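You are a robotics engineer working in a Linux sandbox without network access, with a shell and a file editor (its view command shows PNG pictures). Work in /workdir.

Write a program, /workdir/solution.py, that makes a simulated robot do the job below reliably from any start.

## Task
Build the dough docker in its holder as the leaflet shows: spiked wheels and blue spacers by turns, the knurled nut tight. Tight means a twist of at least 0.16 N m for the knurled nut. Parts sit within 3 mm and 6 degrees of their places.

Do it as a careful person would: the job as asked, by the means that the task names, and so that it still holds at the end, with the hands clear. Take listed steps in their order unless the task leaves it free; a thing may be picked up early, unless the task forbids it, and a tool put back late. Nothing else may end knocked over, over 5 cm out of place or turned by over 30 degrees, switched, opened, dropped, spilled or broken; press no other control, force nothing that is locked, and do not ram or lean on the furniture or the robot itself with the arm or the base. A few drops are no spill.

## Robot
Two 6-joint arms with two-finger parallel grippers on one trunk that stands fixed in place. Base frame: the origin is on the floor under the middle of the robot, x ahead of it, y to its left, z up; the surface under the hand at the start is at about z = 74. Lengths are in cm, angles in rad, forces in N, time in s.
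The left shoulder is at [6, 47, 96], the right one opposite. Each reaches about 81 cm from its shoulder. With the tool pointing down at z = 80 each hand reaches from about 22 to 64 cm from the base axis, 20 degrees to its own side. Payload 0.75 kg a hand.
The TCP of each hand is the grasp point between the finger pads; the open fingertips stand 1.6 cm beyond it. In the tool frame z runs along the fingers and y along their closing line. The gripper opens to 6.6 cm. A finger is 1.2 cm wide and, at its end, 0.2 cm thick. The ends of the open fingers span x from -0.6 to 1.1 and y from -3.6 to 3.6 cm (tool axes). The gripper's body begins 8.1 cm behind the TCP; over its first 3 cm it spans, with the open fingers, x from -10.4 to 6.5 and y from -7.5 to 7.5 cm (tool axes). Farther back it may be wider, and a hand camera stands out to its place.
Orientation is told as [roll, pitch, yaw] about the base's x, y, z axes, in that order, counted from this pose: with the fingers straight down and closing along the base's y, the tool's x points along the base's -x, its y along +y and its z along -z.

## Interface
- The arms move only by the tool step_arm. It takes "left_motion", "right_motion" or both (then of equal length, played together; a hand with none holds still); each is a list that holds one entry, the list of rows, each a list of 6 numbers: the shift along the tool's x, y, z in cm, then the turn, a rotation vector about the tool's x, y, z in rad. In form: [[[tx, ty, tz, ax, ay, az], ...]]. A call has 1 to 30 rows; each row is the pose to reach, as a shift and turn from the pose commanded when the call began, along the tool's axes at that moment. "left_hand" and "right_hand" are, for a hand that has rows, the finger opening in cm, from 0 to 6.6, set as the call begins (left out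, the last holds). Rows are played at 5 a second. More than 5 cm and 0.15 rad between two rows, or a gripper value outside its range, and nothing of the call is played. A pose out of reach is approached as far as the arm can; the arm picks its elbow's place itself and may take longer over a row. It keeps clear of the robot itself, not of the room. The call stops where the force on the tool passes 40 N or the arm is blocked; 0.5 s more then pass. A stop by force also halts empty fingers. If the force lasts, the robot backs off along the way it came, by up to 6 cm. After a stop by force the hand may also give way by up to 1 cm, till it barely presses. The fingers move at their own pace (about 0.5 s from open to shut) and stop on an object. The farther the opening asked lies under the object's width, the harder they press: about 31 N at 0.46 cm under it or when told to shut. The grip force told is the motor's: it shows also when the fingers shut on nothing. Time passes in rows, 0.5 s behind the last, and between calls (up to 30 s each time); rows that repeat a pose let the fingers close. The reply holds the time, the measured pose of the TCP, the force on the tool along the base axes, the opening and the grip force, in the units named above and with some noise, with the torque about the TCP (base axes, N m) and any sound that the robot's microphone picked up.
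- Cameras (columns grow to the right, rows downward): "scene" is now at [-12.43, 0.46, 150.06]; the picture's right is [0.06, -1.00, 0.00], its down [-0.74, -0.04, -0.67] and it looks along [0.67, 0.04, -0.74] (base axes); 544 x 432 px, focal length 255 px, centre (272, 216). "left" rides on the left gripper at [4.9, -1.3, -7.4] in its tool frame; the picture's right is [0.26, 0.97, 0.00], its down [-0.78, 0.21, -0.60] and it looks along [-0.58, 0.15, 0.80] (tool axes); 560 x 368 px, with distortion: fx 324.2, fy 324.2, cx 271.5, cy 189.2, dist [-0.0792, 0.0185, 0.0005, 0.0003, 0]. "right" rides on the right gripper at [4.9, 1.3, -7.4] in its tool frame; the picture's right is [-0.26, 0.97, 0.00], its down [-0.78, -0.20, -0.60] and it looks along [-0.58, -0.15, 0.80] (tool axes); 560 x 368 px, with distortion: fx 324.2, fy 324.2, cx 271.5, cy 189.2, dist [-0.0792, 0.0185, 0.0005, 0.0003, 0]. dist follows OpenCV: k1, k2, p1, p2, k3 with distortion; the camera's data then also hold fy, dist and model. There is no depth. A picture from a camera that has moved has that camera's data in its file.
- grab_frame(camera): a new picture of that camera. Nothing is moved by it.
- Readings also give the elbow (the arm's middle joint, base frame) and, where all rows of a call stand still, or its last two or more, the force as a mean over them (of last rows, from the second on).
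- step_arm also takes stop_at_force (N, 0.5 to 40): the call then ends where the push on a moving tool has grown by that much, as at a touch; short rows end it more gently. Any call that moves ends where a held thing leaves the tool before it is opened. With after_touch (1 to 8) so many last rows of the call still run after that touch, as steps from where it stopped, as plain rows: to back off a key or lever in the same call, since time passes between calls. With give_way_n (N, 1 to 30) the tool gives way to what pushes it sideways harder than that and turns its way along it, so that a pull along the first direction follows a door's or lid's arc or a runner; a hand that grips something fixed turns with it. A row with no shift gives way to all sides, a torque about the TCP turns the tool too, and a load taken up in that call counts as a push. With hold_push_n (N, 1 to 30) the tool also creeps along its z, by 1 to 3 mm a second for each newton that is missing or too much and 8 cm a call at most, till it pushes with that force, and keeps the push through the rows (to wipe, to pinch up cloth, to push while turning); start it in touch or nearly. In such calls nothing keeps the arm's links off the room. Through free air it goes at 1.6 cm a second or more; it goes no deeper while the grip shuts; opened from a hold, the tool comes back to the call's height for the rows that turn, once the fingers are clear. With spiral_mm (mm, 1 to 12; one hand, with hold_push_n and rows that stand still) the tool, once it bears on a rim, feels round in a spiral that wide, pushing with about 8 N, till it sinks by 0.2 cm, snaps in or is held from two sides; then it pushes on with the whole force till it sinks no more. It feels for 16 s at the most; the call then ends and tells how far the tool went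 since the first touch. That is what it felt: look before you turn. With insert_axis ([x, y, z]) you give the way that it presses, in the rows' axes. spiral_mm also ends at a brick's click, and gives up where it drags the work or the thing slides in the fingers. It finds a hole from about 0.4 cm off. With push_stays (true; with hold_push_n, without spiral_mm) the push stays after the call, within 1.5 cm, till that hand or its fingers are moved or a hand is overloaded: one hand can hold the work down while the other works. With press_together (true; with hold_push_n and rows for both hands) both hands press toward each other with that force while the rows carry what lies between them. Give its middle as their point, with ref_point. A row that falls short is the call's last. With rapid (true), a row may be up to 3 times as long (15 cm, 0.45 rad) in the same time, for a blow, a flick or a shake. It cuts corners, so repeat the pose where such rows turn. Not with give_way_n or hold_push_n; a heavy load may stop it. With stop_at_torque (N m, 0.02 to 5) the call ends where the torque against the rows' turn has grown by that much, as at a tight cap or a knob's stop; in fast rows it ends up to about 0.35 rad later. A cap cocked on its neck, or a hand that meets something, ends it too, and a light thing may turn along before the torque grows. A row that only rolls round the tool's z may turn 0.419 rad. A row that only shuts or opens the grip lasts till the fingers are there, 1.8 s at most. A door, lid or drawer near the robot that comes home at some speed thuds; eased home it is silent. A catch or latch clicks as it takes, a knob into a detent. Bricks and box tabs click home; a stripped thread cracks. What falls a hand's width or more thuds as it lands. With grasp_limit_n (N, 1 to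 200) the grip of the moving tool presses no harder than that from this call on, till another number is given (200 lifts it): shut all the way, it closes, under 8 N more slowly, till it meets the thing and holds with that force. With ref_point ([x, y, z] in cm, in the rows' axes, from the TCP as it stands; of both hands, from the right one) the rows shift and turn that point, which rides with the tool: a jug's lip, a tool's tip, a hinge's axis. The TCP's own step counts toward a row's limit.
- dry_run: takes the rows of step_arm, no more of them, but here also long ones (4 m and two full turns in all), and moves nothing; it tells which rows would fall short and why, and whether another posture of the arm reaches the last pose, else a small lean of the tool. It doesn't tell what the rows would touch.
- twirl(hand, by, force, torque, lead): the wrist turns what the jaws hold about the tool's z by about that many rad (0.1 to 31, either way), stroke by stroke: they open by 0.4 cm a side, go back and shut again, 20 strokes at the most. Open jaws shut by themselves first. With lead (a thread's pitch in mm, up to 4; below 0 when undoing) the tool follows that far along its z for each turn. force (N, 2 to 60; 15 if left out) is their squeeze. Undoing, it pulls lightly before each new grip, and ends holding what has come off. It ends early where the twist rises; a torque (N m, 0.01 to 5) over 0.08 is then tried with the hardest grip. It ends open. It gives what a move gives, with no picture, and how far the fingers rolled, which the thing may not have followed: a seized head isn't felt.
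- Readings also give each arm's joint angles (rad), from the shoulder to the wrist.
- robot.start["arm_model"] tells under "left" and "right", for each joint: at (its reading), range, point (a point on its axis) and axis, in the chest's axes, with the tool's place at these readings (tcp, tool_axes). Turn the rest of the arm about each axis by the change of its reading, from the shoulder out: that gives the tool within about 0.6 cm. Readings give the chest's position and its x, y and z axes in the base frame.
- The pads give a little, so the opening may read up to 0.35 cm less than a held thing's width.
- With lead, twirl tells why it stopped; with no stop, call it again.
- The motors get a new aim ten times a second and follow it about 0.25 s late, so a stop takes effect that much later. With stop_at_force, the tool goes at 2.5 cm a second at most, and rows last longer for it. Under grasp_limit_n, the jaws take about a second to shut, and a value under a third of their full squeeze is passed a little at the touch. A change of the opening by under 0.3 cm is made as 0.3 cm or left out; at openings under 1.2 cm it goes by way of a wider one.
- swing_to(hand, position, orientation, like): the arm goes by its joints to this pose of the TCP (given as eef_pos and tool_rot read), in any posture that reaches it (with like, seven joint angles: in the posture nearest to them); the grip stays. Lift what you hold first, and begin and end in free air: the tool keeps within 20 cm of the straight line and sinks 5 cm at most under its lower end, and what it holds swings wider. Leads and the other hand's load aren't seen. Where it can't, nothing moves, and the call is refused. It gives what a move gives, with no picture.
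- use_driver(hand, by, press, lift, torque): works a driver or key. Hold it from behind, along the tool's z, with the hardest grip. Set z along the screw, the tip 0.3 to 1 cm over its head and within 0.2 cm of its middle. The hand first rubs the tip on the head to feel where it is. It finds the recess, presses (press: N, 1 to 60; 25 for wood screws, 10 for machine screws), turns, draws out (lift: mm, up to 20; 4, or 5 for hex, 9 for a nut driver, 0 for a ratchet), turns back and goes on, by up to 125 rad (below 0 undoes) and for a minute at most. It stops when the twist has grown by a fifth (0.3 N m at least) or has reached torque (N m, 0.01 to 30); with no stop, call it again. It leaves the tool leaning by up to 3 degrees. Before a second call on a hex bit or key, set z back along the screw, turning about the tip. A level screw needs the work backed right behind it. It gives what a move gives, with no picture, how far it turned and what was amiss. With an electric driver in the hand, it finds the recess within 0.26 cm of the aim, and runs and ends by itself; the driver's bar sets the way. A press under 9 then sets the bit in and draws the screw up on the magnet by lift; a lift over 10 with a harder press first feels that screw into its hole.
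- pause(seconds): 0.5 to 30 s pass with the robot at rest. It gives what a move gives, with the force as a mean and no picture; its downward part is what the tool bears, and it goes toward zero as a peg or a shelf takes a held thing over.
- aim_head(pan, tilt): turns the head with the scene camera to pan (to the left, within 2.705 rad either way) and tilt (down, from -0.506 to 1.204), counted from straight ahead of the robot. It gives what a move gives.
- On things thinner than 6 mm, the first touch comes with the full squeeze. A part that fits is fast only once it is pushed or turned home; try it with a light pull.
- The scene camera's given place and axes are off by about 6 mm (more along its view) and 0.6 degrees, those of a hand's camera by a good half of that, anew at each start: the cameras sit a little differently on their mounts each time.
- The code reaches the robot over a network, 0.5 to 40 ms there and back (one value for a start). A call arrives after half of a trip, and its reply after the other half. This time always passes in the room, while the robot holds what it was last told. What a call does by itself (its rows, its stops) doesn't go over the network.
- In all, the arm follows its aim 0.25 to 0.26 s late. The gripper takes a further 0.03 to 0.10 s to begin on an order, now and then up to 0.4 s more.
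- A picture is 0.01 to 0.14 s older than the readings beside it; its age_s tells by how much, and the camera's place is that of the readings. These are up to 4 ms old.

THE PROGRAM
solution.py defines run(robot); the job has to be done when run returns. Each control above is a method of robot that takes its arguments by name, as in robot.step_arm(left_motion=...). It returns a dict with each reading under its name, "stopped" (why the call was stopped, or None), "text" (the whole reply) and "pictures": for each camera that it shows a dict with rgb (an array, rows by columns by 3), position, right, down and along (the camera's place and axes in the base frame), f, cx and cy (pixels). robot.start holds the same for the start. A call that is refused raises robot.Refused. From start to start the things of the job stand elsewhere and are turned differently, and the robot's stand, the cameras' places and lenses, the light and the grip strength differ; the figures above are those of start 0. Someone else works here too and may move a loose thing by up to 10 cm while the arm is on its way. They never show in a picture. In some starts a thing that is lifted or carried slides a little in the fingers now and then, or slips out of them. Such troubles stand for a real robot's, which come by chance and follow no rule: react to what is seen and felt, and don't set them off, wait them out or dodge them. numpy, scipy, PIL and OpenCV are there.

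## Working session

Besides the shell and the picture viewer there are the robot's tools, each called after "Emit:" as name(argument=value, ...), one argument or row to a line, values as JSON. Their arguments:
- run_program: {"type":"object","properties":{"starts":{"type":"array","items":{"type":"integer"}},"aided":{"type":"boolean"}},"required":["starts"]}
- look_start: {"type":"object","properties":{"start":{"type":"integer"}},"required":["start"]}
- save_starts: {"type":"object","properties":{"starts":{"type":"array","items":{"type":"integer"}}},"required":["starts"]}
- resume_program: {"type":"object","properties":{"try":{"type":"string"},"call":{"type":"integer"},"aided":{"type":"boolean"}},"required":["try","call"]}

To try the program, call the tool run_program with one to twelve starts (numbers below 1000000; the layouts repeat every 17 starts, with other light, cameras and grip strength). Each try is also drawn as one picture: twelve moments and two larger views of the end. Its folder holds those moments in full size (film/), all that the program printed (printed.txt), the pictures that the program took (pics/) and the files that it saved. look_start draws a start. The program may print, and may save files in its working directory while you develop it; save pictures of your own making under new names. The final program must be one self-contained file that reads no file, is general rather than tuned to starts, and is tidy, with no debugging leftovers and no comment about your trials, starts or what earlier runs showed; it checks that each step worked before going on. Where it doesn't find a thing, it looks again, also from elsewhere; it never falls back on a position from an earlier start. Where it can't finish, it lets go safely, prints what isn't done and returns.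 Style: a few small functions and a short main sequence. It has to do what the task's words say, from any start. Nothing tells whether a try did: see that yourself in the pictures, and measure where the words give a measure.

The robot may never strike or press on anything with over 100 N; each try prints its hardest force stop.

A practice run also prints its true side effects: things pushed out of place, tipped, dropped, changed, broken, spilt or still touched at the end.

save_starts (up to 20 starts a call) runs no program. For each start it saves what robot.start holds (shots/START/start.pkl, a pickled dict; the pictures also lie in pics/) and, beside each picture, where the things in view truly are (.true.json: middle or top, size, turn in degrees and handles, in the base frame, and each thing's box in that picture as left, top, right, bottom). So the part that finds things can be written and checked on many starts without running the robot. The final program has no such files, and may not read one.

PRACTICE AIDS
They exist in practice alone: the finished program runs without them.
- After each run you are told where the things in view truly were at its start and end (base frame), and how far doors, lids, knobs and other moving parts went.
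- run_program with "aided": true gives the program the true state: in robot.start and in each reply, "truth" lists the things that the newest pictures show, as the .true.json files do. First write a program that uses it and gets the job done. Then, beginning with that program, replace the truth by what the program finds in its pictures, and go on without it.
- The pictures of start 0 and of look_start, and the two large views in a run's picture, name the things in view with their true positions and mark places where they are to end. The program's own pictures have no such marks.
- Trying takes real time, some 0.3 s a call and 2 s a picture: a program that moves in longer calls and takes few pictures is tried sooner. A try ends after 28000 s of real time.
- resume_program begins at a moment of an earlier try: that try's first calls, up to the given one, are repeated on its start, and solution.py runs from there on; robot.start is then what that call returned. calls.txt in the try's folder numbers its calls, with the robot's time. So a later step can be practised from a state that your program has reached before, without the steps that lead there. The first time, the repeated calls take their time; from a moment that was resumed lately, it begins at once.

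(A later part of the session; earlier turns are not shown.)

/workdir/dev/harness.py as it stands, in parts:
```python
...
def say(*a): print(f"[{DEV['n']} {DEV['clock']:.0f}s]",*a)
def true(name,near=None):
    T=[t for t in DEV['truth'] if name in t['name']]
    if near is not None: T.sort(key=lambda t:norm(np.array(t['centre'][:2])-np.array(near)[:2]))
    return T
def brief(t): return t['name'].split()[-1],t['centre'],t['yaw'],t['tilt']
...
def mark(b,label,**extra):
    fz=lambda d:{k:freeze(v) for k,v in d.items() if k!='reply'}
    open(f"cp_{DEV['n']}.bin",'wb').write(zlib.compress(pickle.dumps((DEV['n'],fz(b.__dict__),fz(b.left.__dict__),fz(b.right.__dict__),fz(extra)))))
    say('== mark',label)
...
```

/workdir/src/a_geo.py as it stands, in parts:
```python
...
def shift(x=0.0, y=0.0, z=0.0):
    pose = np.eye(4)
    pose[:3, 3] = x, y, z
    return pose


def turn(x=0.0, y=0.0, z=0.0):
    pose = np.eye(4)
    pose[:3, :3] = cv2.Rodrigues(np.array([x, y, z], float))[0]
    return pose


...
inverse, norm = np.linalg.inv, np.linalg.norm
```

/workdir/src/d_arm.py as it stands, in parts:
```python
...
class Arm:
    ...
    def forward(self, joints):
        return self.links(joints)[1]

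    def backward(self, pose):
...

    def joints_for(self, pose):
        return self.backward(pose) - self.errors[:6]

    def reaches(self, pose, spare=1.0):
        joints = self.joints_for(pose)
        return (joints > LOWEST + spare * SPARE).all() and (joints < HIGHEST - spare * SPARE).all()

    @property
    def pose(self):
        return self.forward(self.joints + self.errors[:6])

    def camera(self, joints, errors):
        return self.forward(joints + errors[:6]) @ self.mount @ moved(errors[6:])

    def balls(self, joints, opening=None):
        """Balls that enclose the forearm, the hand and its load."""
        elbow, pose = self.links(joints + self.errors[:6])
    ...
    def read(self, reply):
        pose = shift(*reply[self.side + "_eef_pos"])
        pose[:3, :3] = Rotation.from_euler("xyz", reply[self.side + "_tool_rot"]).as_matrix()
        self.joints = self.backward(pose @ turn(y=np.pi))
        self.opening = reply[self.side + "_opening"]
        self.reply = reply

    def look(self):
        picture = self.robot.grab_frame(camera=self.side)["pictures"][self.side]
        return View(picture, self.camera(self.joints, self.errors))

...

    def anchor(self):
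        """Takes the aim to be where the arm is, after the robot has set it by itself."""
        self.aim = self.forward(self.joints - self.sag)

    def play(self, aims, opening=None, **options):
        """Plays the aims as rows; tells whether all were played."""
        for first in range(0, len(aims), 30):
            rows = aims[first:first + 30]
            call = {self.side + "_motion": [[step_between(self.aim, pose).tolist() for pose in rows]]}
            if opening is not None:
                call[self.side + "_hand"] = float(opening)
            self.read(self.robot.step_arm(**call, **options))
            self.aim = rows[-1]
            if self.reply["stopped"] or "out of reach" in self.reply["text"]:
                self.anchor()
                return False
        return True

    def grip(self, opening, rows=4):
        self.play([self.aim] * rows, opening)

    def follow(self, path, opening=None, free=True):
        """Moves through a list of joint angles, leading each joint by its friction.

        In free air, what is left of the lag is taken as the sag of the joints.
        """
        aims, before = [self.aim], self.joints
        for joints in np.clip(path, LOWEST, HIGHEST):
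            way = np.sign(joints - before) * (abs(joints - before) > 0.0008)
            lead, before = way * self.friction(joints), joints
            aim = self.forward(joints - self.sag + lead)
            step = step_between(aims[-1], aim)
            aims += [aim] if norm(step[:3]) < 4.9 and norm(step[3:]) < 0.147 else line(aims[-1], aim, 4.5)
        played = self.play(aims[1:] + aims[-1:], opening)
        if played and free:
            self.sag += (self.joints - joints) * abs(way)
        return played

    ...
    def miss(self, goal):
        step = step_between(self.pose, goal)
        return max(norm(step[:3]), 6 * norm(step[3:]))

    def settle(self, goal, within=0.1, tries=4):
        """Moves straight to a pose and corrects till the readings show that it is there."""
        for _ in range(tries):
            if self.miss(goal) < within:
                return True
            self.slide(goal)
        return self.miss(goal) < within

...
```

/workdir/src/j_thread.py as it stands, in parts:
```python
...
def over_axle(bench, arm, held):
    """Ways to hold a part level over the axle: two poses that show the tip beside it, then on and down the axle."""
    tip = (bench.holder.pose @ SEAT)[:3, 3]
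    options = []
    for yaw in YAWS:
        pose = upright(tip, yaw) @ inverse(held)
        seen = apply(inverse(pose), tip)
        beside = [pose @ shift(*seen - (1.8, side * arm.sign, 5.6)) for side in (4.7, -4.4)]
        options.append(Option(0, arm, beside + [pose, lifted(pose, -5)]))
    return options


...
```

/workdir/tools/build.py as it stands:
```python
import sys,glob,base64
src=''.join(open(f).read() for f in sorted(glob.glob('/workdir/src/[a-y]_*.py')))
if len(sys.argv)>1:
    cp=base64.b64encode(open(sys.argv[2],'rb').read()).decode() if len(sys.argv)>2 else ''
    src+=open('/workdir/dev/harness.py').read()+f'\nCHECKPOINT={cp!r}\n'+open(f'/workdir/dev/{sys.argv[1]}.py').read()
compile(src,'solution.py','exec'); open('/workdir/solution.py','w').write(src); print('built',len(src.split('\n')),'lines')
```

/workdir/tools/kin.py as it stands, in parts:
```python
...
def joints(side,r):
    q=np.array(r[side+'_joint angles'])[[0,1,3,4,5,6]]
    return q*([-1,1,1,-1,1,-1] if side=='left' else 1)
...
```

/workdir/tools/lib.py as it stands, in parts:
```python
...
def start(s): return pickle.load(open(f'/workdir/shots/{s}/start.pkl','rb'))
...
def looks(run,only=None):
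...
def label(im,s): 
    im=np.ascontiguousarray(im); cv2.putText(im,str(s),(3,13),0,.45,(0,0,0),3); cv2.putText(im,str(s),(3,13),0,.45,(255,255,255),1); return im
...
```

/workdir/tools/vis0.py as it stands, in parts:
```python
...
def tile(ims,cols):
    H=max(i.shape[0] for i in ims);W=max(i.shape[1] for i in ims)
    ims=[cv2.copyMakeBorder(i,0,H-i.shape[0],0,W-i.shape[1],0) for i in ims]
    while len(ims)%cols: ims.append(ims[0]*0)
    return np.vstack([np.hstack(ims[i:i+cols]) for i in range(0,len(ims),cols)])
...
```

```bash
cd /workdir && python3 - <<'E'
s=open('src/j_thread.py').read()
s=s.replace("beside = [pose @ shift(*seen - (1.8, side * arm.sign, 5.6)) for side in (4.7, -4.4)]","beside = [arm.eased(pose @ shift(*seen - (1.8, side * arm.sign, 5.6)), tip) for side in (4.7, -4.4)]")
open('src/j_thread.py','w').write(s)
s=open('src/d_arm.py').read()
s=s.replace('''    @property
    def pose(self):''','''    def eased(self, pose, point):
        """The pose, leaned about a point toward the shoulder as far as the arm's reach asks."""
        axis = np.cross((0, 0, 1), self.shoulder - point)
        for lean in (0, 0.1, 0.2):
            leaned = shift(*point) @ turn(*lean * axis / norm(axis)) @ shift(*-point) @ pose
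            if self.reaches(leaned):
                break
        return leaned

    @property
    def pose(self):''')
open('src/d_arm.py','w').write(s)
E
python3 tools/build.py e8 runs/023_start7/cp_343.bin
```

```text
built 1125 lines
```

Emit:
resume_program(
  try="023_start7",
  call=343,
  aided=true,
)

```text
start 7: the program ran to its end; ended at 467 s after 15 calls; force stops 0; side effects: dk nut is still touched; picture: runs/024_start7/film.png
truly, at the start (base frame, cm): docker holder middle [44.3, -0.9, 79.4], turned -94.0 degrees; docker frame middle [35.9, -29.6, 75.3], turned -98.0 degrees; spiked wheel middle [35.3, 24.8, 74.7], turned -51.0 degrees; spiked wheel middle [30.1, 39.7, 74.7], turned 137.0 degrees; spiked wheel middle [45.5, 23.0, 74.7], turned 105.0 degrees; spiked wheel middle [50.8, 39.4, 74.7], turned 121.0 degrees; wheel spacer middle [33.8, -4.6, 74.5], turned -170.0 degrees; spiked wheel middle [55.3, 9.4, 74.7], turned -102.0 degrees; knurled nut middle [30.3, 0.8, 74.7], turned 18.0 degrees
truly, at the end (base frame, cm): docker holder middle [44.3, -0.9, 79.4], turned -94.0 degrees; docker frame middle [44.1, -2.3, 83.2], turned -94.0 degrees; spiked wheel middle [44.8, 6.6, 79.3], turned -1.0 degrees; spiked wheel middle [44.8, 6.6, 84.0], turned -165.0 degrees; spiked wheel middle [44.7, 6.6, 81.7], turned 122.0 degrees; spiked wheel middle [44.7, 6.6, 88.8], turned 120.0 degrees; spiked wheel middle [44.8, 6.6, 86.4], turned -90.0 degrees; knurled nut middle [44.8, 6.8, 91.9], turned 33.0 degrees; leaflet middle [74.5, -10.3, 87.3], turned -87.0 degrees
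[354 463s] 9 nut left 0 tip [44.78  7.01 91.08] [0.64 0.69] hand [0.05 0.01 1.85] [(np.float64(0.84), array([ 0.04,  0.04, -0.15, -0.01, -0.01, -0.02])), (np.float64(0.78), array([ 0.04,  0.03, -0.13, -0.01, -0.  , -0.  ]))]
[355 465s]   1.5 ([44.9, 6.8, 93.4], 33.0, 0) lag [0.11 0.12 0.18] 2.53 [-2.8, 3.1, -0.2]
[356 466s]   0.9 ([45.0, 6.6, 93.1], 33.0, 0) lag [ 0.29 -0.07  0.49] 2.53 [2.1, -2.8, 0.0]
[357 467s]   0.4 ([44.8, 6.8, 91.9], 33.0, 0) lag [ 0.07  0.09 -0.25] 2.53 [5.1, -4.3, 4.4]
[358 467s] == mark nut over
[358 467s] end; real 35 cpu 1
```

```bash
cd /workdir && cat > tools/t1.py <<'E'
exec(open('/workdir/tools/lib.py').read())
V=looks('024_start7'); print(list(V))
cv2.imwrite('v/a.png',tile([label(cv2.resize(v.picture['rgb'][::-1,::-1,::-1],None,fx=1.5,fy=1.5,interpolation=cv2.INTER_CUBIC),n) for n,v in V.items()],2))
E
python3 tools/t1.py
```

```text
[345, 352, 354, 358]
```

View /workdir/v/a.png

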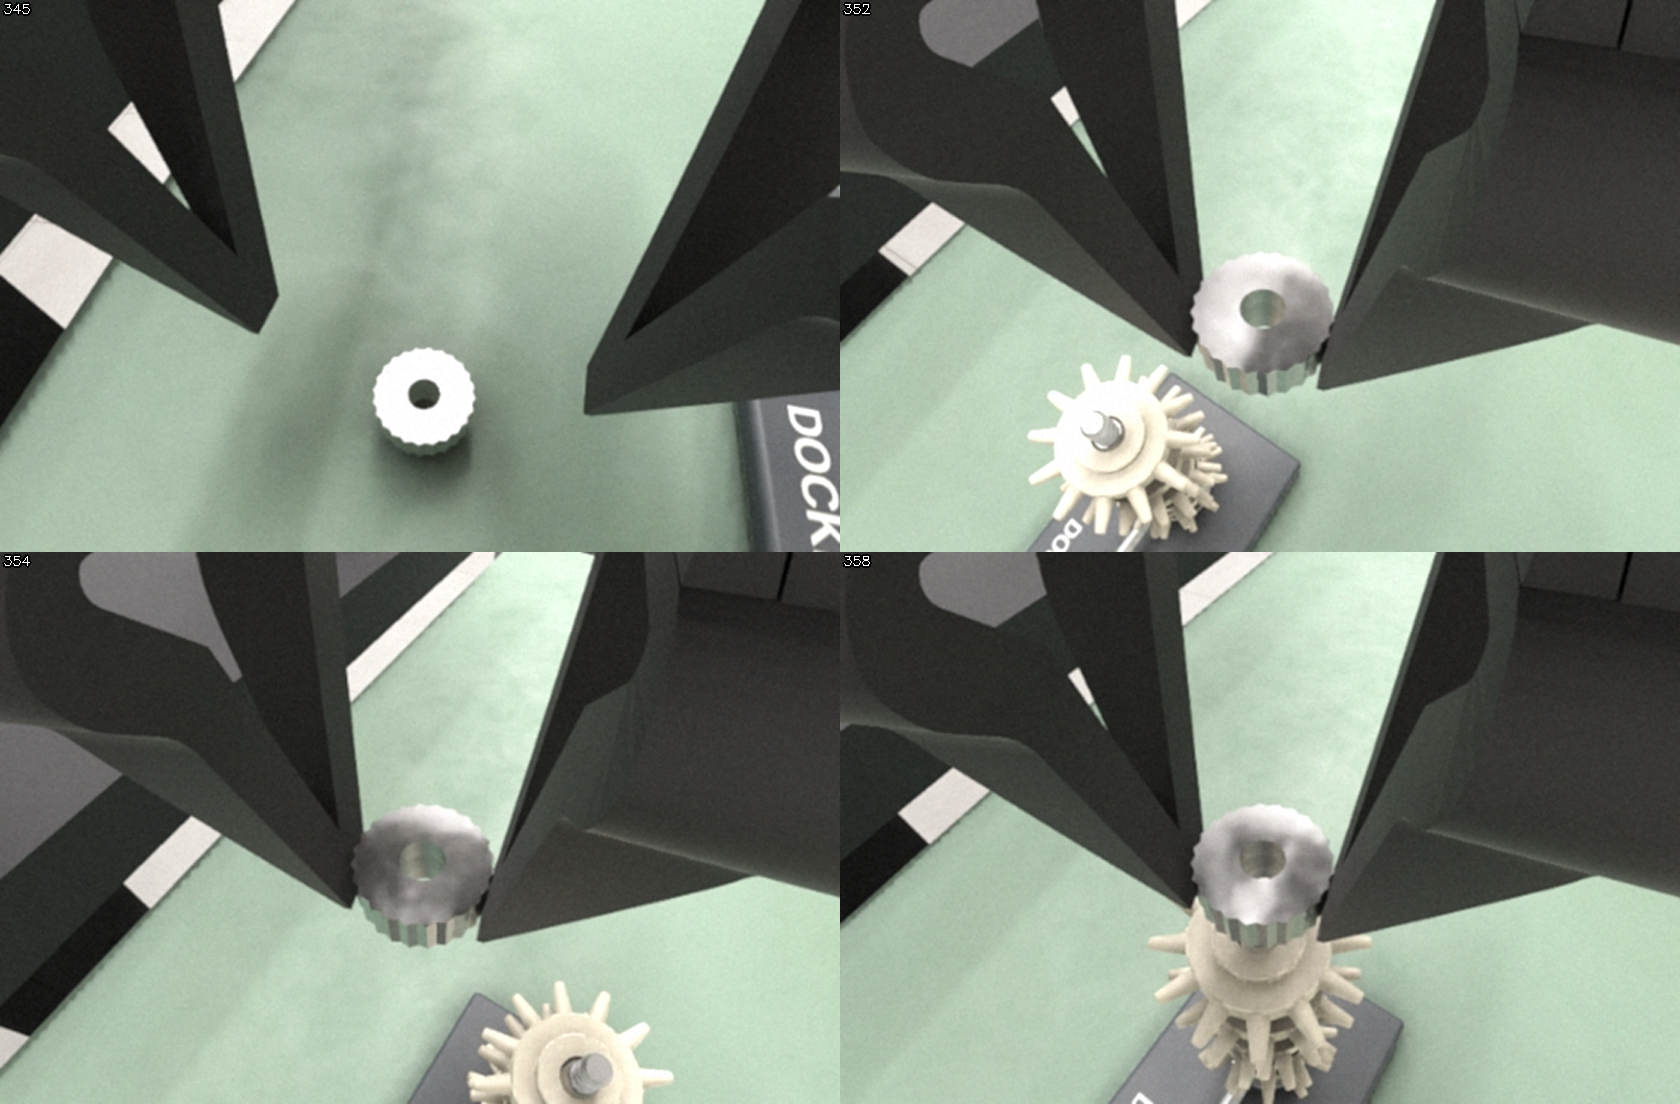

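```bash
cd /workdir && cat > dev/e9.py <<'E'
def rep(tag,arm):
    r=arm.reply; s=arm.side
    say(tag,brief(true('nut')[0])[1:] if true('nut') else None,brief(true('frame')[0])[1:],arm.pose[:3,3],arm.joints[5].round(2),arm.opening,r.get(s+'_contact_force'),r.get(s+'_torque'))
def txt(arm): print('     ',' | '.join(l for l in arm.reply['text'].split('\n') if not any(w in l for w in ('left_','right_','chest','head pan','clock')))[:900])
def experiment(b):
    arm,held,g=DEV['arm'],DEV['held'],DEV['g']; s=arm.side
    print(arm.reply['text'])
    arm.play([arm.aim]*3,hold_push_n=8,spiral_mm=4); arm.anchor(); rep('spiral',arm); txt(arm); b.look(arm); mark(b,'seated',held=held,g=g,arm=arm)
    for k in range(3):
        arm.read(b.robot.twirl(hand=s,by=12,force=15,torque=0.25,lead=1.25)); arm.anchor(); rep('twirl',arm); txt(arm); b.look(arm)
E
python3 tools/build.py e9 runs/024_start7/cp_358.bin
```

```text
built 1109 lines
```

Emit:
resume_program(
  try="024_start7",
  call=358,
  aided=true,
)

```text
start 7: the program ran to its end; ended at 574 s after 8 calls; force stops 0; side effects: dk nut is still touched; picture: runs/025_start7/film.png
truly, at the start (base frame, cm): docker holder middle [44.3, -0.9, 79.4], turned -94.0 degrees; docker frame middle [35.9, -29.6, 75.3], turned -98.0 degrees; spiked wheel middle [35.3, 24.8, 74.7], turned -51.0 degrees; spiked wheel middle [30.1, 39.7, 74.7], turned 137.0 degrees; spiked wheel middle [45.5, 23.0, 74.7], turned 105.0 degrees; spiked wheel middle [50.8, 39.4, 74.7], turned 121.0 degrees; wheel spacer middle [33.8, -4.6, 74.5], turned -170.0 degrees; spiked wheel middle [55.3, 9.4, 74.7], turned -102.0 degrees; knurled nut middle [30.3, 0.8, 74.7], turned 18.0 degrees
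truly, at the end (base frame, cm): docker holder middle [44.3, -0.9, 79.4], turned -94.0 degrees; docker frame middle [44.4, -2.5, 83.2], turned -97.0 degrees; spiked wheel middle [45.1, 6.5, 79.3], turned -4.0 degrees; spiked wheel middle [45.6, 6.4, 84.1], turned -167.0 degrees; spiked wheel middle [45.3, 6.5, 81.7], turned 119.0 degrees; spiked wheel middle [46.1, 6.4, 88.8], turned 118.0 degrees; spiked wheel middle [45.8, 6.4, 86.4], turned -92.0 degrees; knurled nut middle [46.3, 6.3, 91.0], turned 93.0 degrees; leaflet middle [74.5, -10.3, 87.3], turned -87.0 degrees
taken
[359 472s]   !! step_arm stopped in row 3 (left hand): it sank and bears again, or is held from two sides; the commanded pose is now the measured one []
[359 472s] spiral ([44.8, 6.6, 91.3], 33.0, 0) ([44.1, -2.3, 83.2], -94.0, 0) [44.81  6.93 92.58] -2.62 2.53 [-2.8, 4.2, -2.8] [-0.08, -0.04, 0.03]
      left joints allow a turn about the tool's z of: [5.585, -0.349] | the left tool went since the first touch: [0.01, -0.22, -0.64] | stopped in row 3 (left hand): it sank and bears again, or is held from two sides; the commanded pose is now the measured one
[360 472s] == mark seated
[361 518s] twirl ([45.0, 6.5, 91.1], 68.0, 0) ([44.2, -2.4, 83.2], -95.0, 0) [44.86  6.93 91.83] 2.3 6.02 [-2.1, 2.0, -1.3] [-0.03, -0.02, 0.06]
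      fingers rolled: 12.008 | strokes: 5
[363 572s]   !! twirl the grip shut on nothing []
[363 572s] twirl ([46.3, 6.3, 91.0], 93.0, 6) ([44.4, -2.5, 83.2], -97.0, 6) [45.25  6.93 93.44] 1.81 0.0 [2.4, -2.0, 2.3] [0.02, 0.0, 0.0]
      fingers rolled: 5.585 | strokes: 5 | stopped: the grip shut on nothing
[365 574s]   !! twirl the jaws are shut, and hold nothing []
[365 574s] twirl ([46.3, 6.3, 91.0], 93.0, 6) ([44.4, -2.5, 83.2], -97.0, 6) [45.24  6.93 93.44] 1.81 0.0 [1.9, -1.3, 1.9] [0.04, 0.03, -0.03]
      fingers rolled: 0.0 | strokes: 0 | stopped: the jaws are shut, and hold nothing
[366 574s] end; real 415 cpu 1
```

```bash
cd /workdir && cat > tools/t1.py <<'E'
import sys
exec(open('/workdir/tools/lib.py').read())
V=looks(sys.argv[1]); print(list(V)); sc=float(sys.argv[2]); cols=int(sys.argv[3])
ns=[int(x) for x in sys.argv[4:]] or list(V)
cv2.imwrite('v/a.png',tile([label(cv2.resize(V[n].picture['rgb'][::-1,::-1,::-1],None,fx=sc,fy=sc,interpolation=cv2.INTER_CUBIC),n) for n in ns],cols))
E
python3 tools/t1.py 025_start7 1.3 2; cat runs/025_start7/calls.txt | tail -9; ls runs/025_start7 runs/025_start7/film
```

```text
[360, 362, 364, 366]
358 467.2 s grab_frame
359 471.9 s step_arm
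360 472.0 s grab_frame
361 518.4 s twirl
362 518.5 s grab_frame
363 572.2 s twirl
364 572.2 s grab_frame
365 574.3 s twirl
366 574.3 s grab_frame
runs/025_start7:
calls.txt
cp_360.bin
film
film.png
log.pkl
pics
printed.txt
solution.py

runs/025_start7/film:
00_450s.png
01_450s.png
02_518s.png
03_518s.png
04_518s.png
05_518s.png
06_572s.png
07_572s.png
08_572s.png
09_572s.png
10_574s.png
11_574s.png
```

View /workdir/v/a.png

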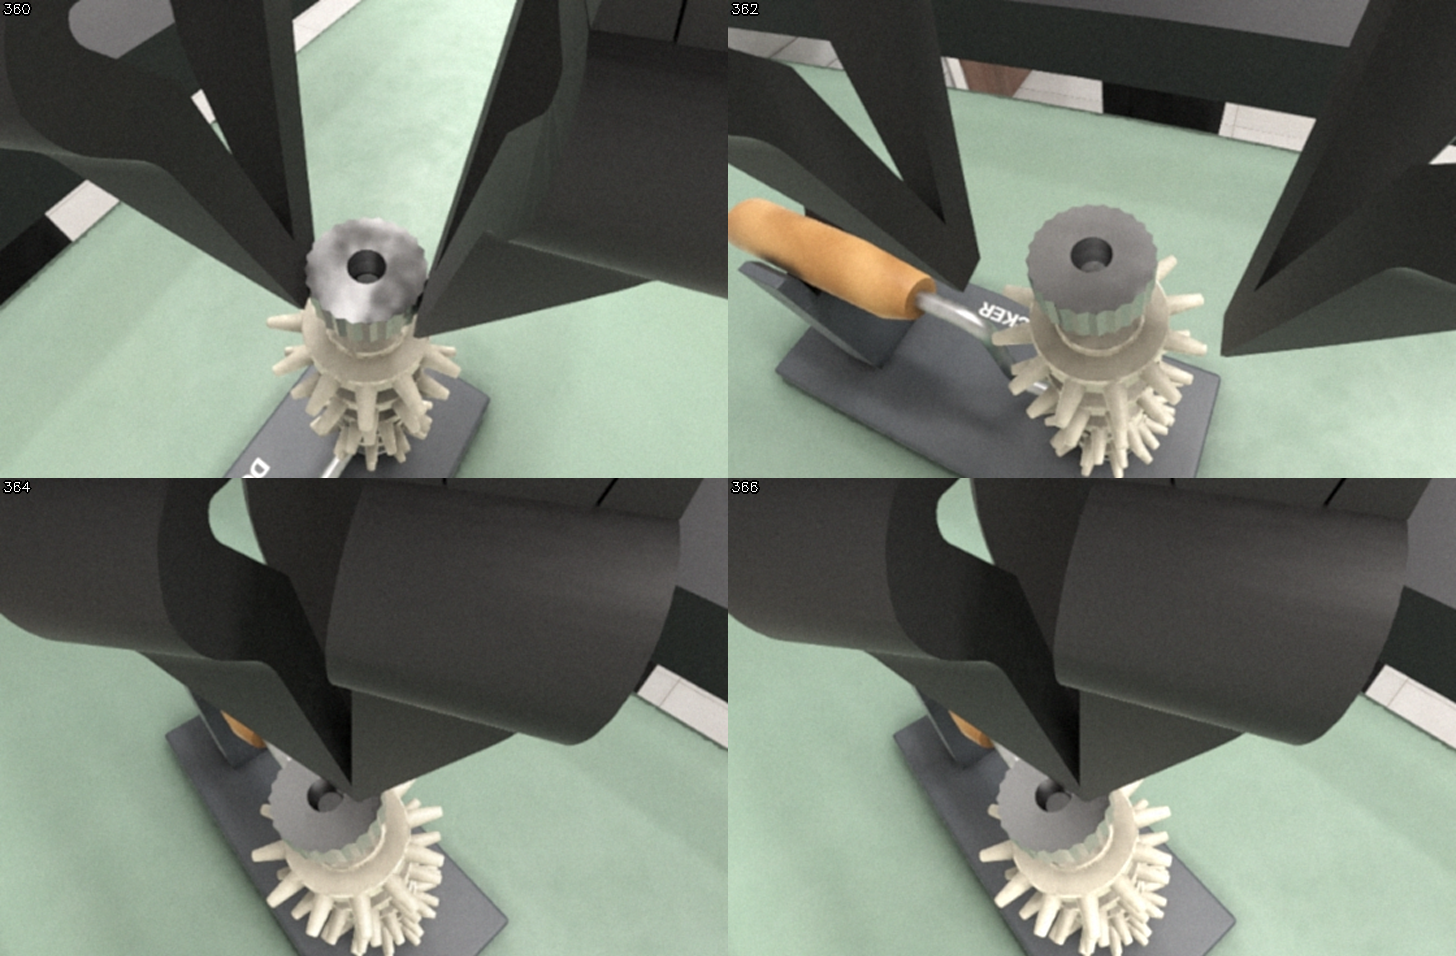

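View /workdir/runs/025_start7/film.png

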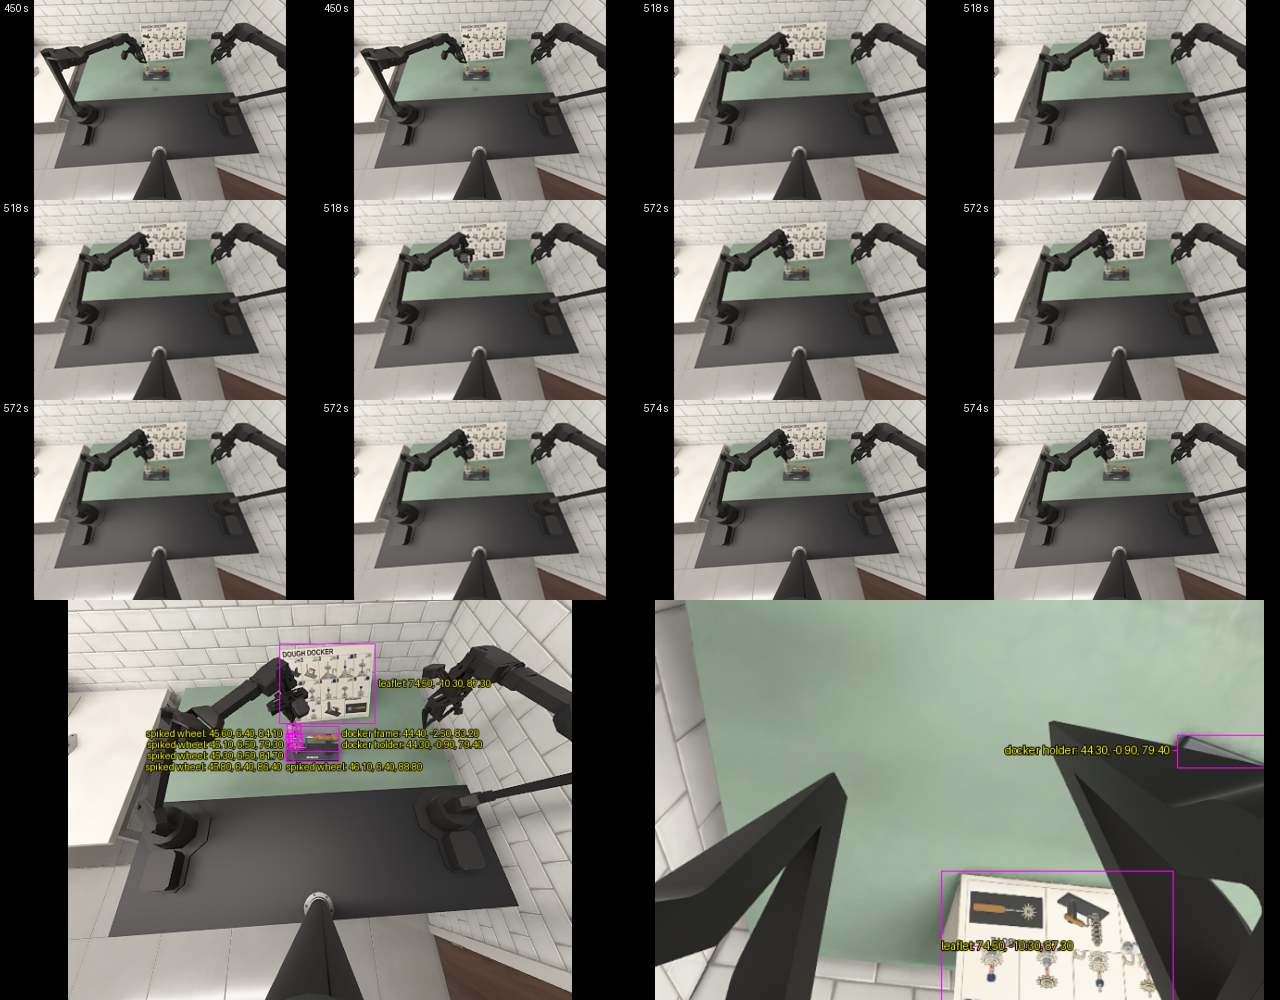

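```bash
cd /workdir && python3 - <<'E'
s=open('src/d_arm.py').read()
s=s.replace('''    def anchor(self):
        """Takes the aim to be where the arm is, after the robot has set it by itself."""
        self.aim = self.forward(self.joints - self.sag)

''','')
s=s.replace('''                self.anchor()
                return False''','''                self.aim = self.forward(self.joints - self.sag * ("measured one" not in self.reply["text"]))
                return False''')
s=s.replace('''    def follow(self, path''','''    def roll(self, angle, opening=None, pace=0.41, **options):
        """Turns the last joint alone to an angle."""
        by = angle - self.backward(self.aim)[5]
        steps = np.linspace(0, by, int(abs(by) / pace) + 2)
        return self.play([self.aim @ turn(z=step) for step in steps], opening, **options)

    def follow(self, path''')
open('src/d_arm.py','w').write(s)
E
cat > dev/e9.py <<'E'
def rep(tag,arm):
    r=arm.reply; s=arm.side
    say(tag,brief(true('nut')[0])[1:] if true('nut') else None,brief(true('frame')[0])[2:],arm.pose[:3,3],arm.joints[5].round(2),arm.opening,r.get(s+'_contact_force'),r.get(s+'_torque')[2])
def experiment(b):
    arm=DEV['arm']; s=arm.side; arm.aim=arm.forward(arm.joints); start=arm.pose
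    for k in range(13):
        ok=arm.roll(2.85,stop_at_torque=.2,**({'hold_push_n':4} if k==0 else {})); rep(f'{k} roll',arm)
        if k==0: arm.aim=arm.forward(arm.joints)
        if not ok: break
        arm.grip(4.2,2); arm.roll(-2.85)
        goal=shift(*start[:3,3]-arm.pose[:3,3]+(0,0,.3-.115*(k+1)))@arm.pose
        if arm.miss(goal)>.25: arm.settle(goal,.2,2)
        b.look(arm); rep('   open',arm); arm.grip(0,3)
    mark(b,'seat',arm=arm)
E
python3 tools/build.py e9 runs/025_start7/cp_360.bin
```

```text
built 1115 lines
```

Emit:
resume_program(
  try="025_start7",
  call=360,
  aided=true,
)

```text
start 7: the program ran to its end; ended at 540 s after 38 calls; force stops 0; side effects: dk nut is still touched; picture: runs/026_start7/film.png
truly, at the start (base frame, cm): docker holder middle [44.3, -0.9, 79.4], turned -94.0 degrees; docker frame middle [35.9, -29.6, 75.3], turned -98.0 degrees; spiked wheel middle [35.3, 24.8, 74.7], turned -51.0 degrees; spiked wheel middle [30.1, 39.7, 74.7], turned 137.0 degrees; spiked wheel middle [45.5, 23.0, 74.7], turned 105.0 degrees; spiked wheel middle [50.8, 39.4, 74.7], turned 121.0 degrees; wheel spacer middle [33.8, -4.6, 74.5], turned -170.0 degrees; spiked wheel middle [55.3, 9.4, 74.7], turned -102.0 degrees; knurled nut middle [30.3, 0.8, 74.7], turned 18.0 degrees
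truly, at the end (base frame, cm): docker holder middle [44.3, -0.9, 79.4], turned -94.0 degrees; docker frame middle [44.1, -2.5, 83.2], turned -95.0 degrees; spiked wheel middle [44.9, 6.5, 79.3], turned -2.0 degrees; spiked wheel middle [44.9, 6.5, 84.1], turned -166.0 degrees; spiked wheel middle [44.9, 6.5, 81.7], turned 122.0 degrees; spiked wheel middle [44.9, 6.5, 88.8], turned 119.0 degrees; spiked wheel middle [44.9, 6.5, 86.4], turned -91.0 degrees; knurled nut middle [45.0, 6.5, 90.5], turned 33.0 degrees; leaflet middle [74.5, -10.3, 87.3], turned -87.0 degrees
[361 476s] 0 roll ([45.0, 6.5, 91.2], 78.0, 1) (-95.0, 1) [45.07  6.87 92.34] 2.83 2.53 [-0.4, 1.5, 0.9] 0.08
[366 482s]    open ([44.8, 6.5, 91.1], 78.0, 0) (-94.0, 0) [44.69  6.76 92.72] -2.82 4.23 [0.4, -0.6, -1.0] -0.02
[368 487s] 1 roll ([44.8, 6.6, 91.0], 110.0, 0) (-94.0, 0) [44.84  6.9  92.71] 2.86 2.53 [2.3, -3.9, -0.6] 0.05
[372 493s]    open ([44.8, 6.6, 91.0], 109.0, 0) (-94.0, 0) [44.79  6.93 92.7 ] -2.83 4.23 [3.2, -1.5, 0.4] -0.03
[374 498s] 2 roll ([44.5, 6.6, 90.9], 139.0, 1) (-94.0, 1) [44.46  6.96 92.42] 2.85 2.53 [-2.7, 2.1, 0.2] 0.04
[379 505s]    open ([44.8, 6.6, 90.9], 139.0, 0) (-94.0, 0) [44.92  6.9  92.63] -2.82 4.23 [0.3, -2.8, 1.7] 0.01
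[381 510s] 3 roll ([44.8, 6.6, 90.8], 168.0, 0) (-94.0, 0) [44.82  6.99 92.37] 2.86 2.53 [2.1, -2.5, 1.6] 0.06
[384 515s]    open ([44.8, 6.6, 90.8], 168.0, 0) (-94.0, 0) [44.9   7.03 92.32] -2.82 4.23 [0.3, -1.3, 1.0] -0.03
[386 520s] 4 roll ([44.8, 6.6, 90.7], -162.0, 0) (-94.0, 0) [44.77  7.05 92.24] 2.86 2.53 [0.3, -1.8, 0.1] 0.06
[389 524s]    open ([44.8, 6.6, 90.7], -162.0, 0) (-94.0, 0) [44.85  7.13 92.35] -2.82 4.23 [-1.8, 2.2, 0.1] -0.04
[391 529s] 5 roll ([44.9, 6.6, 90.6], -132.0, 0) (-95.0, 0) [44.8   7.01 92.26] 2.85 2.53 [-2.0, 1.4, 0.5] 0.06
[396 536s]    open ([44.8, 6.6, 90.6], -132.0, 0) (-94.0, 0) [44.7   7.08 92.04] -2.82 4.23 [-3.7, 3.9, -0.7] 0.04
[398 540s]   !! step_arm stopped in row 12 (left hand): the torque grew by the amount asked; the commanded pose is now the measured one []
[398 540s] 6 roll ([44.9, 6.5, 90.5], 33.0, 1) (-95.0, 1) [45.11  7.44 91.96] 1.1 2.45 [0.0, 3.3, 3.4] -0.21
[398 540s] == mark seat
[398 540s] end; real 239 cpu 1
```

```bash
cd /workdir && cat > dev/e10.py <<'E'
def rep(tag,arm):
    r=arm.reply; s=arm.side
    say(tag,brief(true('nut')[0])[1:] if true('nut') else None,brief(true('frame')[0])[2:],brief(true('holder')[0])[1:3],arm.pose[:3,3],'aim',round(arm.backward(arm.aim)[5],3),round(arm.joints[5],3),arm.opening,r.get(s+'_contact_force'),r.get(s+'_torque')[2])
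def experiment(b):
    arm=DEV['arm']; s=arm.side
    arm.grip(4.2,3); rep('open',arm); arm.roll(-1); arm.settle(shift(*(44.8,7,92.1)-arm.pose[:3,3])@arm.pose,.15); rep('back',arm); arm.grip(0); rep('shut',arm); b.look(arm)
    for k in range(26):
        arm.play([arm.aim@turn(z=.025)]*2); rep(k,arm)
    print(arm.reply['text']); b.look(arm)
    arm.grip(4.2,3); rep('open',arm); b.look(arm)
E
python3 tools/build.py e10 runs/026_start7/cp_398.bin
```

```text
built 1111 lines
```

Emit:
resume_program(
  try="026_start7",
  call=398,
  aided=true,
)

```text
start 7: the program ran to its end; ended at 574 s after 36 calls; force stops 0; side effects: none; picture: runs/027_start7/film.png
truly, at the start (base frame, cm): docker holder middle [44.3, -0.9, 79.4], turned -94.0 degrees; docker frame middle [35.9, -29.6, 75.3], turned -98.0 degrees; spiked wheel middle [35.3, 24.8, 74.7], turned -51.0 degrees; spiked wheel middle [30.1, 39.7, 74.7], turned 137.0 degrees; spiked wheel middle [45.5, 23.0, 74.7], turned 105.0 degrees; spiked wheel middle [50.8, 39.4, 74.7], turned 121.0 degrees; wheel spacer middle [33.8, -4.6, 74.5], turned -170.0 degrees; spiked wheel middle [55.3, 9.4, 74.7], turned -102.0 degrees; knurled nut middle [30.3, 0.8, 74.7], turned 18.0 degrees
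truly, at the end (base frame, cm): docker holder middle [44.3, -0.9, 79.4], turned -94.0 degrees; docker frame middle [44.1, -2.4, 83.2], turned -94.0 degrees; spiked wheel middle [44.9, 6.6, 79.3], turned -1.0 degrees; spiked wheel middle [44.8, 6.5, 84.0], turned -166.0 degrees; spiked wheel middle [44.8, 6.6, 81.7], turned 122.0 degrees; spiked wheel middle [44.8, 6.5, 88.8], turned 120.0 degrees; spiked wheel middle [44.8, 6.6, 86.4], turned -90.0 degrees; knurled nut middle [44.8, 6.5, 90.5], turned 33.0 degrees; leaflet middle [74.5, -10.3, 87.3], turned -87.0 degrees
-0.615 2.55 [2.9, -3.8, -0.6] 0.12
[422 564s] 16 ([44.8, 6.7, 90.7], 33.0, 0) (-94.0, 0) ([44.3, -0.9, 79.4], -94.0) [44.96  7.09 92.54] aim -0.563 -0.59 2.53 [-4.3, 2.8, -5.0] 0.14
[423 565s] 17 ([44.8, 6.7, 90.6], 33.0, 0) (-94.0, 0) ([44.3, -0.9, 79.4], -94.0) [45.01  7.08 92.49] aim -0.538 -0.568 2.55 [-3.5, 2.6, -5.6] 0.16
[424 566s] 18 ([44.9, 6.7, 90.6], 33.0, 1) (-95.0, 1) ([44.3, -0.9, 79.4], -94.0) [45.1   7.06 92.48] aim -0.513 -0.538 2.55 [1.6, -1.2, -1.3] 0.25
[425 567s] 19 ([44.9, 6.7, 90.6], 33.0, 1) (-95.0, 1) ([44.3, -0.9, 79.4], -94.0) [45.09  7.07 92.48] aim -0.488 -0.52 2.55 [-0.8, 0.9, -3.0] 0.29
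[426 568s] 20 ([44.9, 6.7, 90.6], 33.0, 1) (-95.0, 1) ([44.3, -0.9, 79.4], -94.0) [45.09  7.07 92.47] aim -0.463 -0.498 2.57 [-1.0, -0.3, -2.8] 0.34
[427 569s] 21 ([45.0, 6.7, 90.6], 33.0, 1) (-95.0, 1) ([44.3, -0.9, 79.4], -94.0) [45.09  7.07 92.47] aim -0.438 -0.472 2.57 [-0.9, -0.8, -2.6] 0.28
[428 570s] 22 ([44.9, 6.8, 90.7], 33.0, 1) (-95.0, 1) ([44.3, -0.9, 79.4], -94.0) [45.01  7.13 92.55] aim -0.413 -0.445 2.57 [-3.4, 2.7, -5.5] 0.27
[429 571s] 23 ([45.0, 6.7, 90.5], 33.0, 1) (-95.0, 1) ([44.3, -0.9, 79.4], -94.0) [45.17  7.03 92.37] aim -0.388 -0.417 2.58 [0.3, -1.6, -1.7] 0.28
[430 572s] 24 ([45.1, 6.7, 90.5], 33.0, 1) (-95.0, 1) ([44.3, -0.9, 79.4], -94.0) [45.16  7.03 92.37] aim -0.363 -0.395 2.58 [1.1, -1.3, -1.2] 0.26
[431 573s] 25 ([45.0, 6.7, 90.5], 33.0, 1) (-95.0, 1) ([44.3, -0.9, 79.4], -94.0) [45.08  7.07 92.36] aim -0.338 -0.37 2.6 [-0.4, -0.2, -3.3] 0.27
clock: 572.6
left_eef_pos: [44.99, 6.44, 92.38]
left_tool_rot: [-0.011, -0.052, -0.438]
left_contact_force: [-0.4, -0.2, -3.3]
left_torque: [-0.06, -0.06, 0.27]
left_opening: 2.6
left_gripper_force: 22.3
left_joint angles: [0.808, 0.775, 0.0, 0.827, -0.009, 1.489, 0.37]
left_elbow: [23.4, 28.82, 113.29]
right_eef_pos: [33.83, -42.23, 101.34]
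right_tool_rot: [-0.014, -0.003, 0.431]
right_contact_force: [-0.2, 1.1, 0.7]
right_torque: [0.01, 0.0, 0.01]
right_opening: 6.6
right_gripper_force: 0.0
right_joint angles: [0.178, -0.243, 0.0, 1.99, -0.012, 1.389, -0.251]
right_elbow: [4.61, -47.29, 126.61]
left joints allow a turn about the tool's z of: [3.316, -2.618]
chest position: [-0.0, 0.01, 96.01]
chest axes: [[1.0, 0.0, -0.0001], [0.0, 1.0, 0.0], [0.0001, 0.0, 1.0]]
head pan, tilt: [-0.068, 1.148]
[433 574s] open ([44.8, 6.5, 90.5], 33.0, 0) (-94.0, 0) ([44.3, -0.9, 79.4], -94.0) [45.06  7.08 92.37] aim -0.338 -0.356 4.2 [1.0, -2.7, 0.6] 0.02
[434 574s] end; real 182 cpu 1
```

```bash
cd /workdir && cat runs/027_start7/printed.txt | cut -c1-200
```

```text
[399 542s] open ([44.8, 6.5, 90.5], 33.0, 0) (-94.0, 0) ([44.3, -0.9, 79.4], -94.0) [44.95  7.29 91.99] aim 1.103 1.096 4.23 [-2.4, 3.2, -1.3] -0.03
[403 546s] back ([44.8, 6.5, 90.5], 33.0, 0) (-94.0, 0) ([44.3, -0.9, 79.4], -94.0) [44.88  6.98 92.13] aim -0.988 -1.011 4.23 [4.2, -4.1, 0.4] 0.03
[404 548s] shut ([44.7, 6.5, 90.5], 34.0, 0) (-94.0, 0) ([44.3, -0.9, 79.4], -94.0) [44.86  7.   92.14] aim -0.988 -1.011 2.57 [0.9, -1.3, 0.3] 0.06
[406 549s] 0 ([44.7, 6.6, 90.5], 33.0, 1) (-94.0, 1) ([44.3, -0.9, 79.4], -94.0) [44.81  7.02 92.13] aim -0.963 -0.989 2.58 [-1.9, 0.8, 0.2] 0.26
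[407 550s] 1 ([44.8, 6.6, 90.5], 33.0, 0) (-94.0, 0) ([44.3, -0.9, 79.4], -94.0) [44.89  7.   92.16] aim -0.938 -0.971 2.58 [-0.4, -0.6, -0.3] 0.26
[408 551s] 2 ([44.8, 6.6, 90.5], 33.0, 0) (-94.0, 0) ([44.3, -0.9, 79.4], -94.0) [44.93  7.03 92.17] aim -0.913 -0.945 2.58 [-1.3, -0.2, 0.5] 0.24
[409 552s] 3 ([44.7, 6.6, 90.7], 33.0, 0) (-94.0, 0) ([44.3, -0.9, 79.4], -94.0) [44.88  7.06 92.33] aim -0.888 -0.913 2.6 [-0.1, -0.4, 1.0] 0.17
[410 553s] 4 ([44.9, 6.6, 90.7], 33.0, 0) (-95.0, 0) ([44.3, -0.9, 79.4], -94.0) [45.01  7.01 92.33] aim -0.863 -0.893 2.62 [1.5, -2.3, 1.2] 0.18
[411 554s] 5 ([44.8, 6.7, 90.8], 33.0, 0) (-94.0, 0) ([44.3, -0.9, 79.4], -94.0) [44.91  7.09 92.5 ] aim -0.838 -0.866 2.62 [-4.0, 3.0, -5.2] 0.22
[412 555s] 6 ([44.9, 6.6, 90.8], 33.0, 0) (-95.0, 0) ([44.3, -0.9, 79.4], -94.0) [45.04  7.03 92.52] aim -0.813 -0.835 2.62 [2.2, -2.1, -2.3] 0.16
[413 556s] 7 ([44.9, 6.6, 90.8], 33.0, 0) (-95.0, 0) ([44.3, -0.9, 79.4], -94.0) [45.01  7.06 92.52] aim -0.788 -0.82 2.62 [-1.5, 0.4, -2.6] 0.19
[414 556s] 8 ([44.8, 6.7, 90.9], 33.0, 0) (-94.0, 0) ([44.3, -0.9, 79.4], -94.0) [44.93  7.11 92.58] aim -0.763 -0.791 2.6 [-3.0, 3.1, -3.8] 0.17
[415 557s] 9 ([44.9, 6.6, 90.8], 33.0, 0) (-95.0, 0) ([44.3, -0.9, 79.4], -94.0) [45.06  6.99 92.58] aim -0.738 -0.759 2.6 [1.9, -2.4, -2.3] 0.14
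[416 558s] 10 ([44.9, 6.6, 90.8], 33.0, 0) (-95.0, 0) ([44.3, -0.9, 79.4], -94.0) [45.06  6.99 92.57] aim -0.713 -0.737 2.6 [1.9, -2.0, -1.8] 0.11
[417 559s] 11 ([44.8, 6.6, 90.8], 33.0, 0) (-95.0, 0) ([44.3, -0.9, 79.4], -94.0) [45.02  7.04 92.56] aim -0.688 -0.711 2.58 [-2.5, 1.4, -3.4] 0.09
[418 560s] 12 ([44.8, 6.6, 90.7], 33.0, 0) (-94.0, 0) ([44.3, -0.9, 79.4], -94.0) [44.99  6.99 92.41] aim -0.663 -0.687 2.58 [1.0, -3.9, -1.7] 0.07
[419 561s] 13 ([44.8, 6.6, 90.6], 34.0, 0) (-94.0, 0) ([44.3, -0.9, 79.4], -94.0) [44.98  7.02 92.39] aim -0.638 -0.659 2.57 [1.0, -1.3, -2.0] 0.03
[420 562s] 14 ([44.7, 6.7, 90.7], 34.0, 0) (-94.0, 0) ([44.3, -0.9, 79.4], -94.0) [44.95  7.08 92.46] aim -0.613 -0.637 2.55 [-3.9, 2.8, -3.4] 0.08
[421 563s] 15 ([44.8, 6.6, 90.5], 33.0, 0) (-94.0, 0) ([44.3, -0.9, 79.4], -94.0) [45.03  7.02 92.35] aim -0.588 -0.615 2.55 [2.9, -3.8, -0.6] 0.12
[422 564s] 16 ([44.8, 6.7, 90.7], 33.0, 0) (-94.0, 0) ([44.3, -0.9, 79.4], -94.0) [44.96  7.09 92.54] aim -0.563 -0.59 2.53 [-4.3, 2.8, -5.0] 0.14
[423 565s] 17 ([44.8, 6.7, 90.6], 33.0, 0) (-94.0, 0) ([44.3, -0.9, 79.4], -94.0) [45.01  7.08 92.49] aim -0.538 -0.568 2.55 [-3.5, 2.6, -5.6] 0.16
[424 566s] 18 ([44.9, 6.7, 90.6], 33.0, 1) (-95.0, 1) ([44.3, -0.9, 79.4], -94.0) [45.1   7.06 92.48] aim -0.513 -0.538 2.55 [1.6, -1.2, -1.3] 0.25
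[425 567s] 19 ([44.9, 6.7, 90.6], 33.0, 1) (-95.0, 1) ([44.3, -0.9, 79.4], -94.0) [45.09  7.07 92.48] aim -0.488 -0.52 2.55 [-0.8, 0.9, -3.0] 0.29
[426 568s] 20 ([44.9, 6.7, 90.6], 33.0, 1) (-95.0, 1) ([44.3, -0.9, 79.4], -94.0) [45.09  7.07 92.47] aim -0.463 -0.498 2.57 [-1.0, -0.3, -2.8] 0.34
[427 569s] 21 ([45.0, 6.7, 90.6], 33.0, 1) (-95.0, 1) ([44.3, -0.9, 79.4], -94.0) [45.09  7.07 92.47] aim -0.438 -0.472 2.57 [-0.9, -0.8, -2.6] 0.28
[428 570s] 22 ([44.9, 6.8, 90.7], 33.0, 1) (-95.0, 1) ([44.3, -0.9, 79.4], -94.0) [45.01  7.13 92.55] aim -0.413 -0.445 2.57 [-3.4, 2.7, -5.5] 0.27
[429 571s] 23 ([45.0, 6.7, 90.5], 33.0, 1) (-95.0, 1) ([44.3, -0.9, 79.4], -94.0) [45.17  7.03 92.37] aim -0.388 -0.417 2.58 [0.3, -1.6, -1.7] 0.28
[430 572s] 24 ([45.1, 6.7, 90.5], 33.0, 1) (-95.0, 1) ([44.3, -0.9, 79.4], -94.0) [45.16  7.03 92.37] aim -0.363 -0.395 2.58 [1.1, -1.3, -1.2] 0.26
[431 573s] 25 ([45.0, 6.7, 90.5], 33.0, 1) (-95.0, 1) ([44.3, -0.9, 79.4], -94.0) [45.08  7.07 92.36] aim -0.338 -0.37 2.6 [-0.4, -0.2, -3.3] 0.27
clock: 572.6
left_eef_pos: [44.99, 6.44, 92.38]
left_tool_rot: [-0.011, -0.052, -0.438]
left_contact_force: [-0.4, -0.2, -3.3]
left_torque: [-0.06, -0.06, 0.27]
left_opening: 2.6
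left_gripper_force: 22.3
left_joint angles: [0.808, 0.775, 0.0, 0.827, -0.009, 1.489, 0.37]
left_elbow: [23.4, 28.82, 113.29]
right_eef_pos: [33.83, -42.23, 101.34]
right_tool_rot: [-0.014, -0.003, 0.431]
right_contact_force: [-0.2, 1.1, 0.7]
right_torque: [0.01, 0.0, 0.01]
right_opening: 6.6
right_gripper_force: 0.0
right_joint angles: [0.178, -0.243, 0.0, 1.99, -0.012, 1.389, -0.251]
right_elbow: [4.61, -47.29, 126.61]
left joints allow a turn about the tool's z of: [3.316, -2.618]
chest position: [-0.0, 0.01, 96.01]
chest axes: [[1.0, 0.0, -0.0001], [0.0, 1.0, 0.0], [0.0001, 0.0, 1.0]]
head pan, tilt: [-0.068, 1.148]
[433 574s] open ([44.8, 6.5, 90.5], 33.0, 0) (-94.0, 0) ([44.3, -0.9, 79.4], -94.0) [45.06  7.08 92.37] aim -0.338 -0.356 4.2 [1.0, -2.7, 0.6] 0.02
[434 574s] end; real 182 cpu 1
```

```bash
cd /workdir && cat > dev/e11.py <<'E'
def rep(tag,arm):
    r=arm.reply; s=arm.side
    say(tag,brief(true('nut')[0])[1:3],round(arm.joints[5],3),arm.opening,r.get(s+'_torque')[2])
def experiment(b):
    arm=DEV['arm']; s=arm.side; arm.aim=arm.forward(arm.joints); rep('start',arm)
    arm.grip(0); rep('shut',arm)
    for k in range(18):
        arm.play([arm.aim@turn(z=-.008 if k<12 else -.03)]*2); rep(k,arm)
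E
python3 tools/build.py e11 runs/026_start7/cp_398.bin
```

```text
built 1109 lines
```

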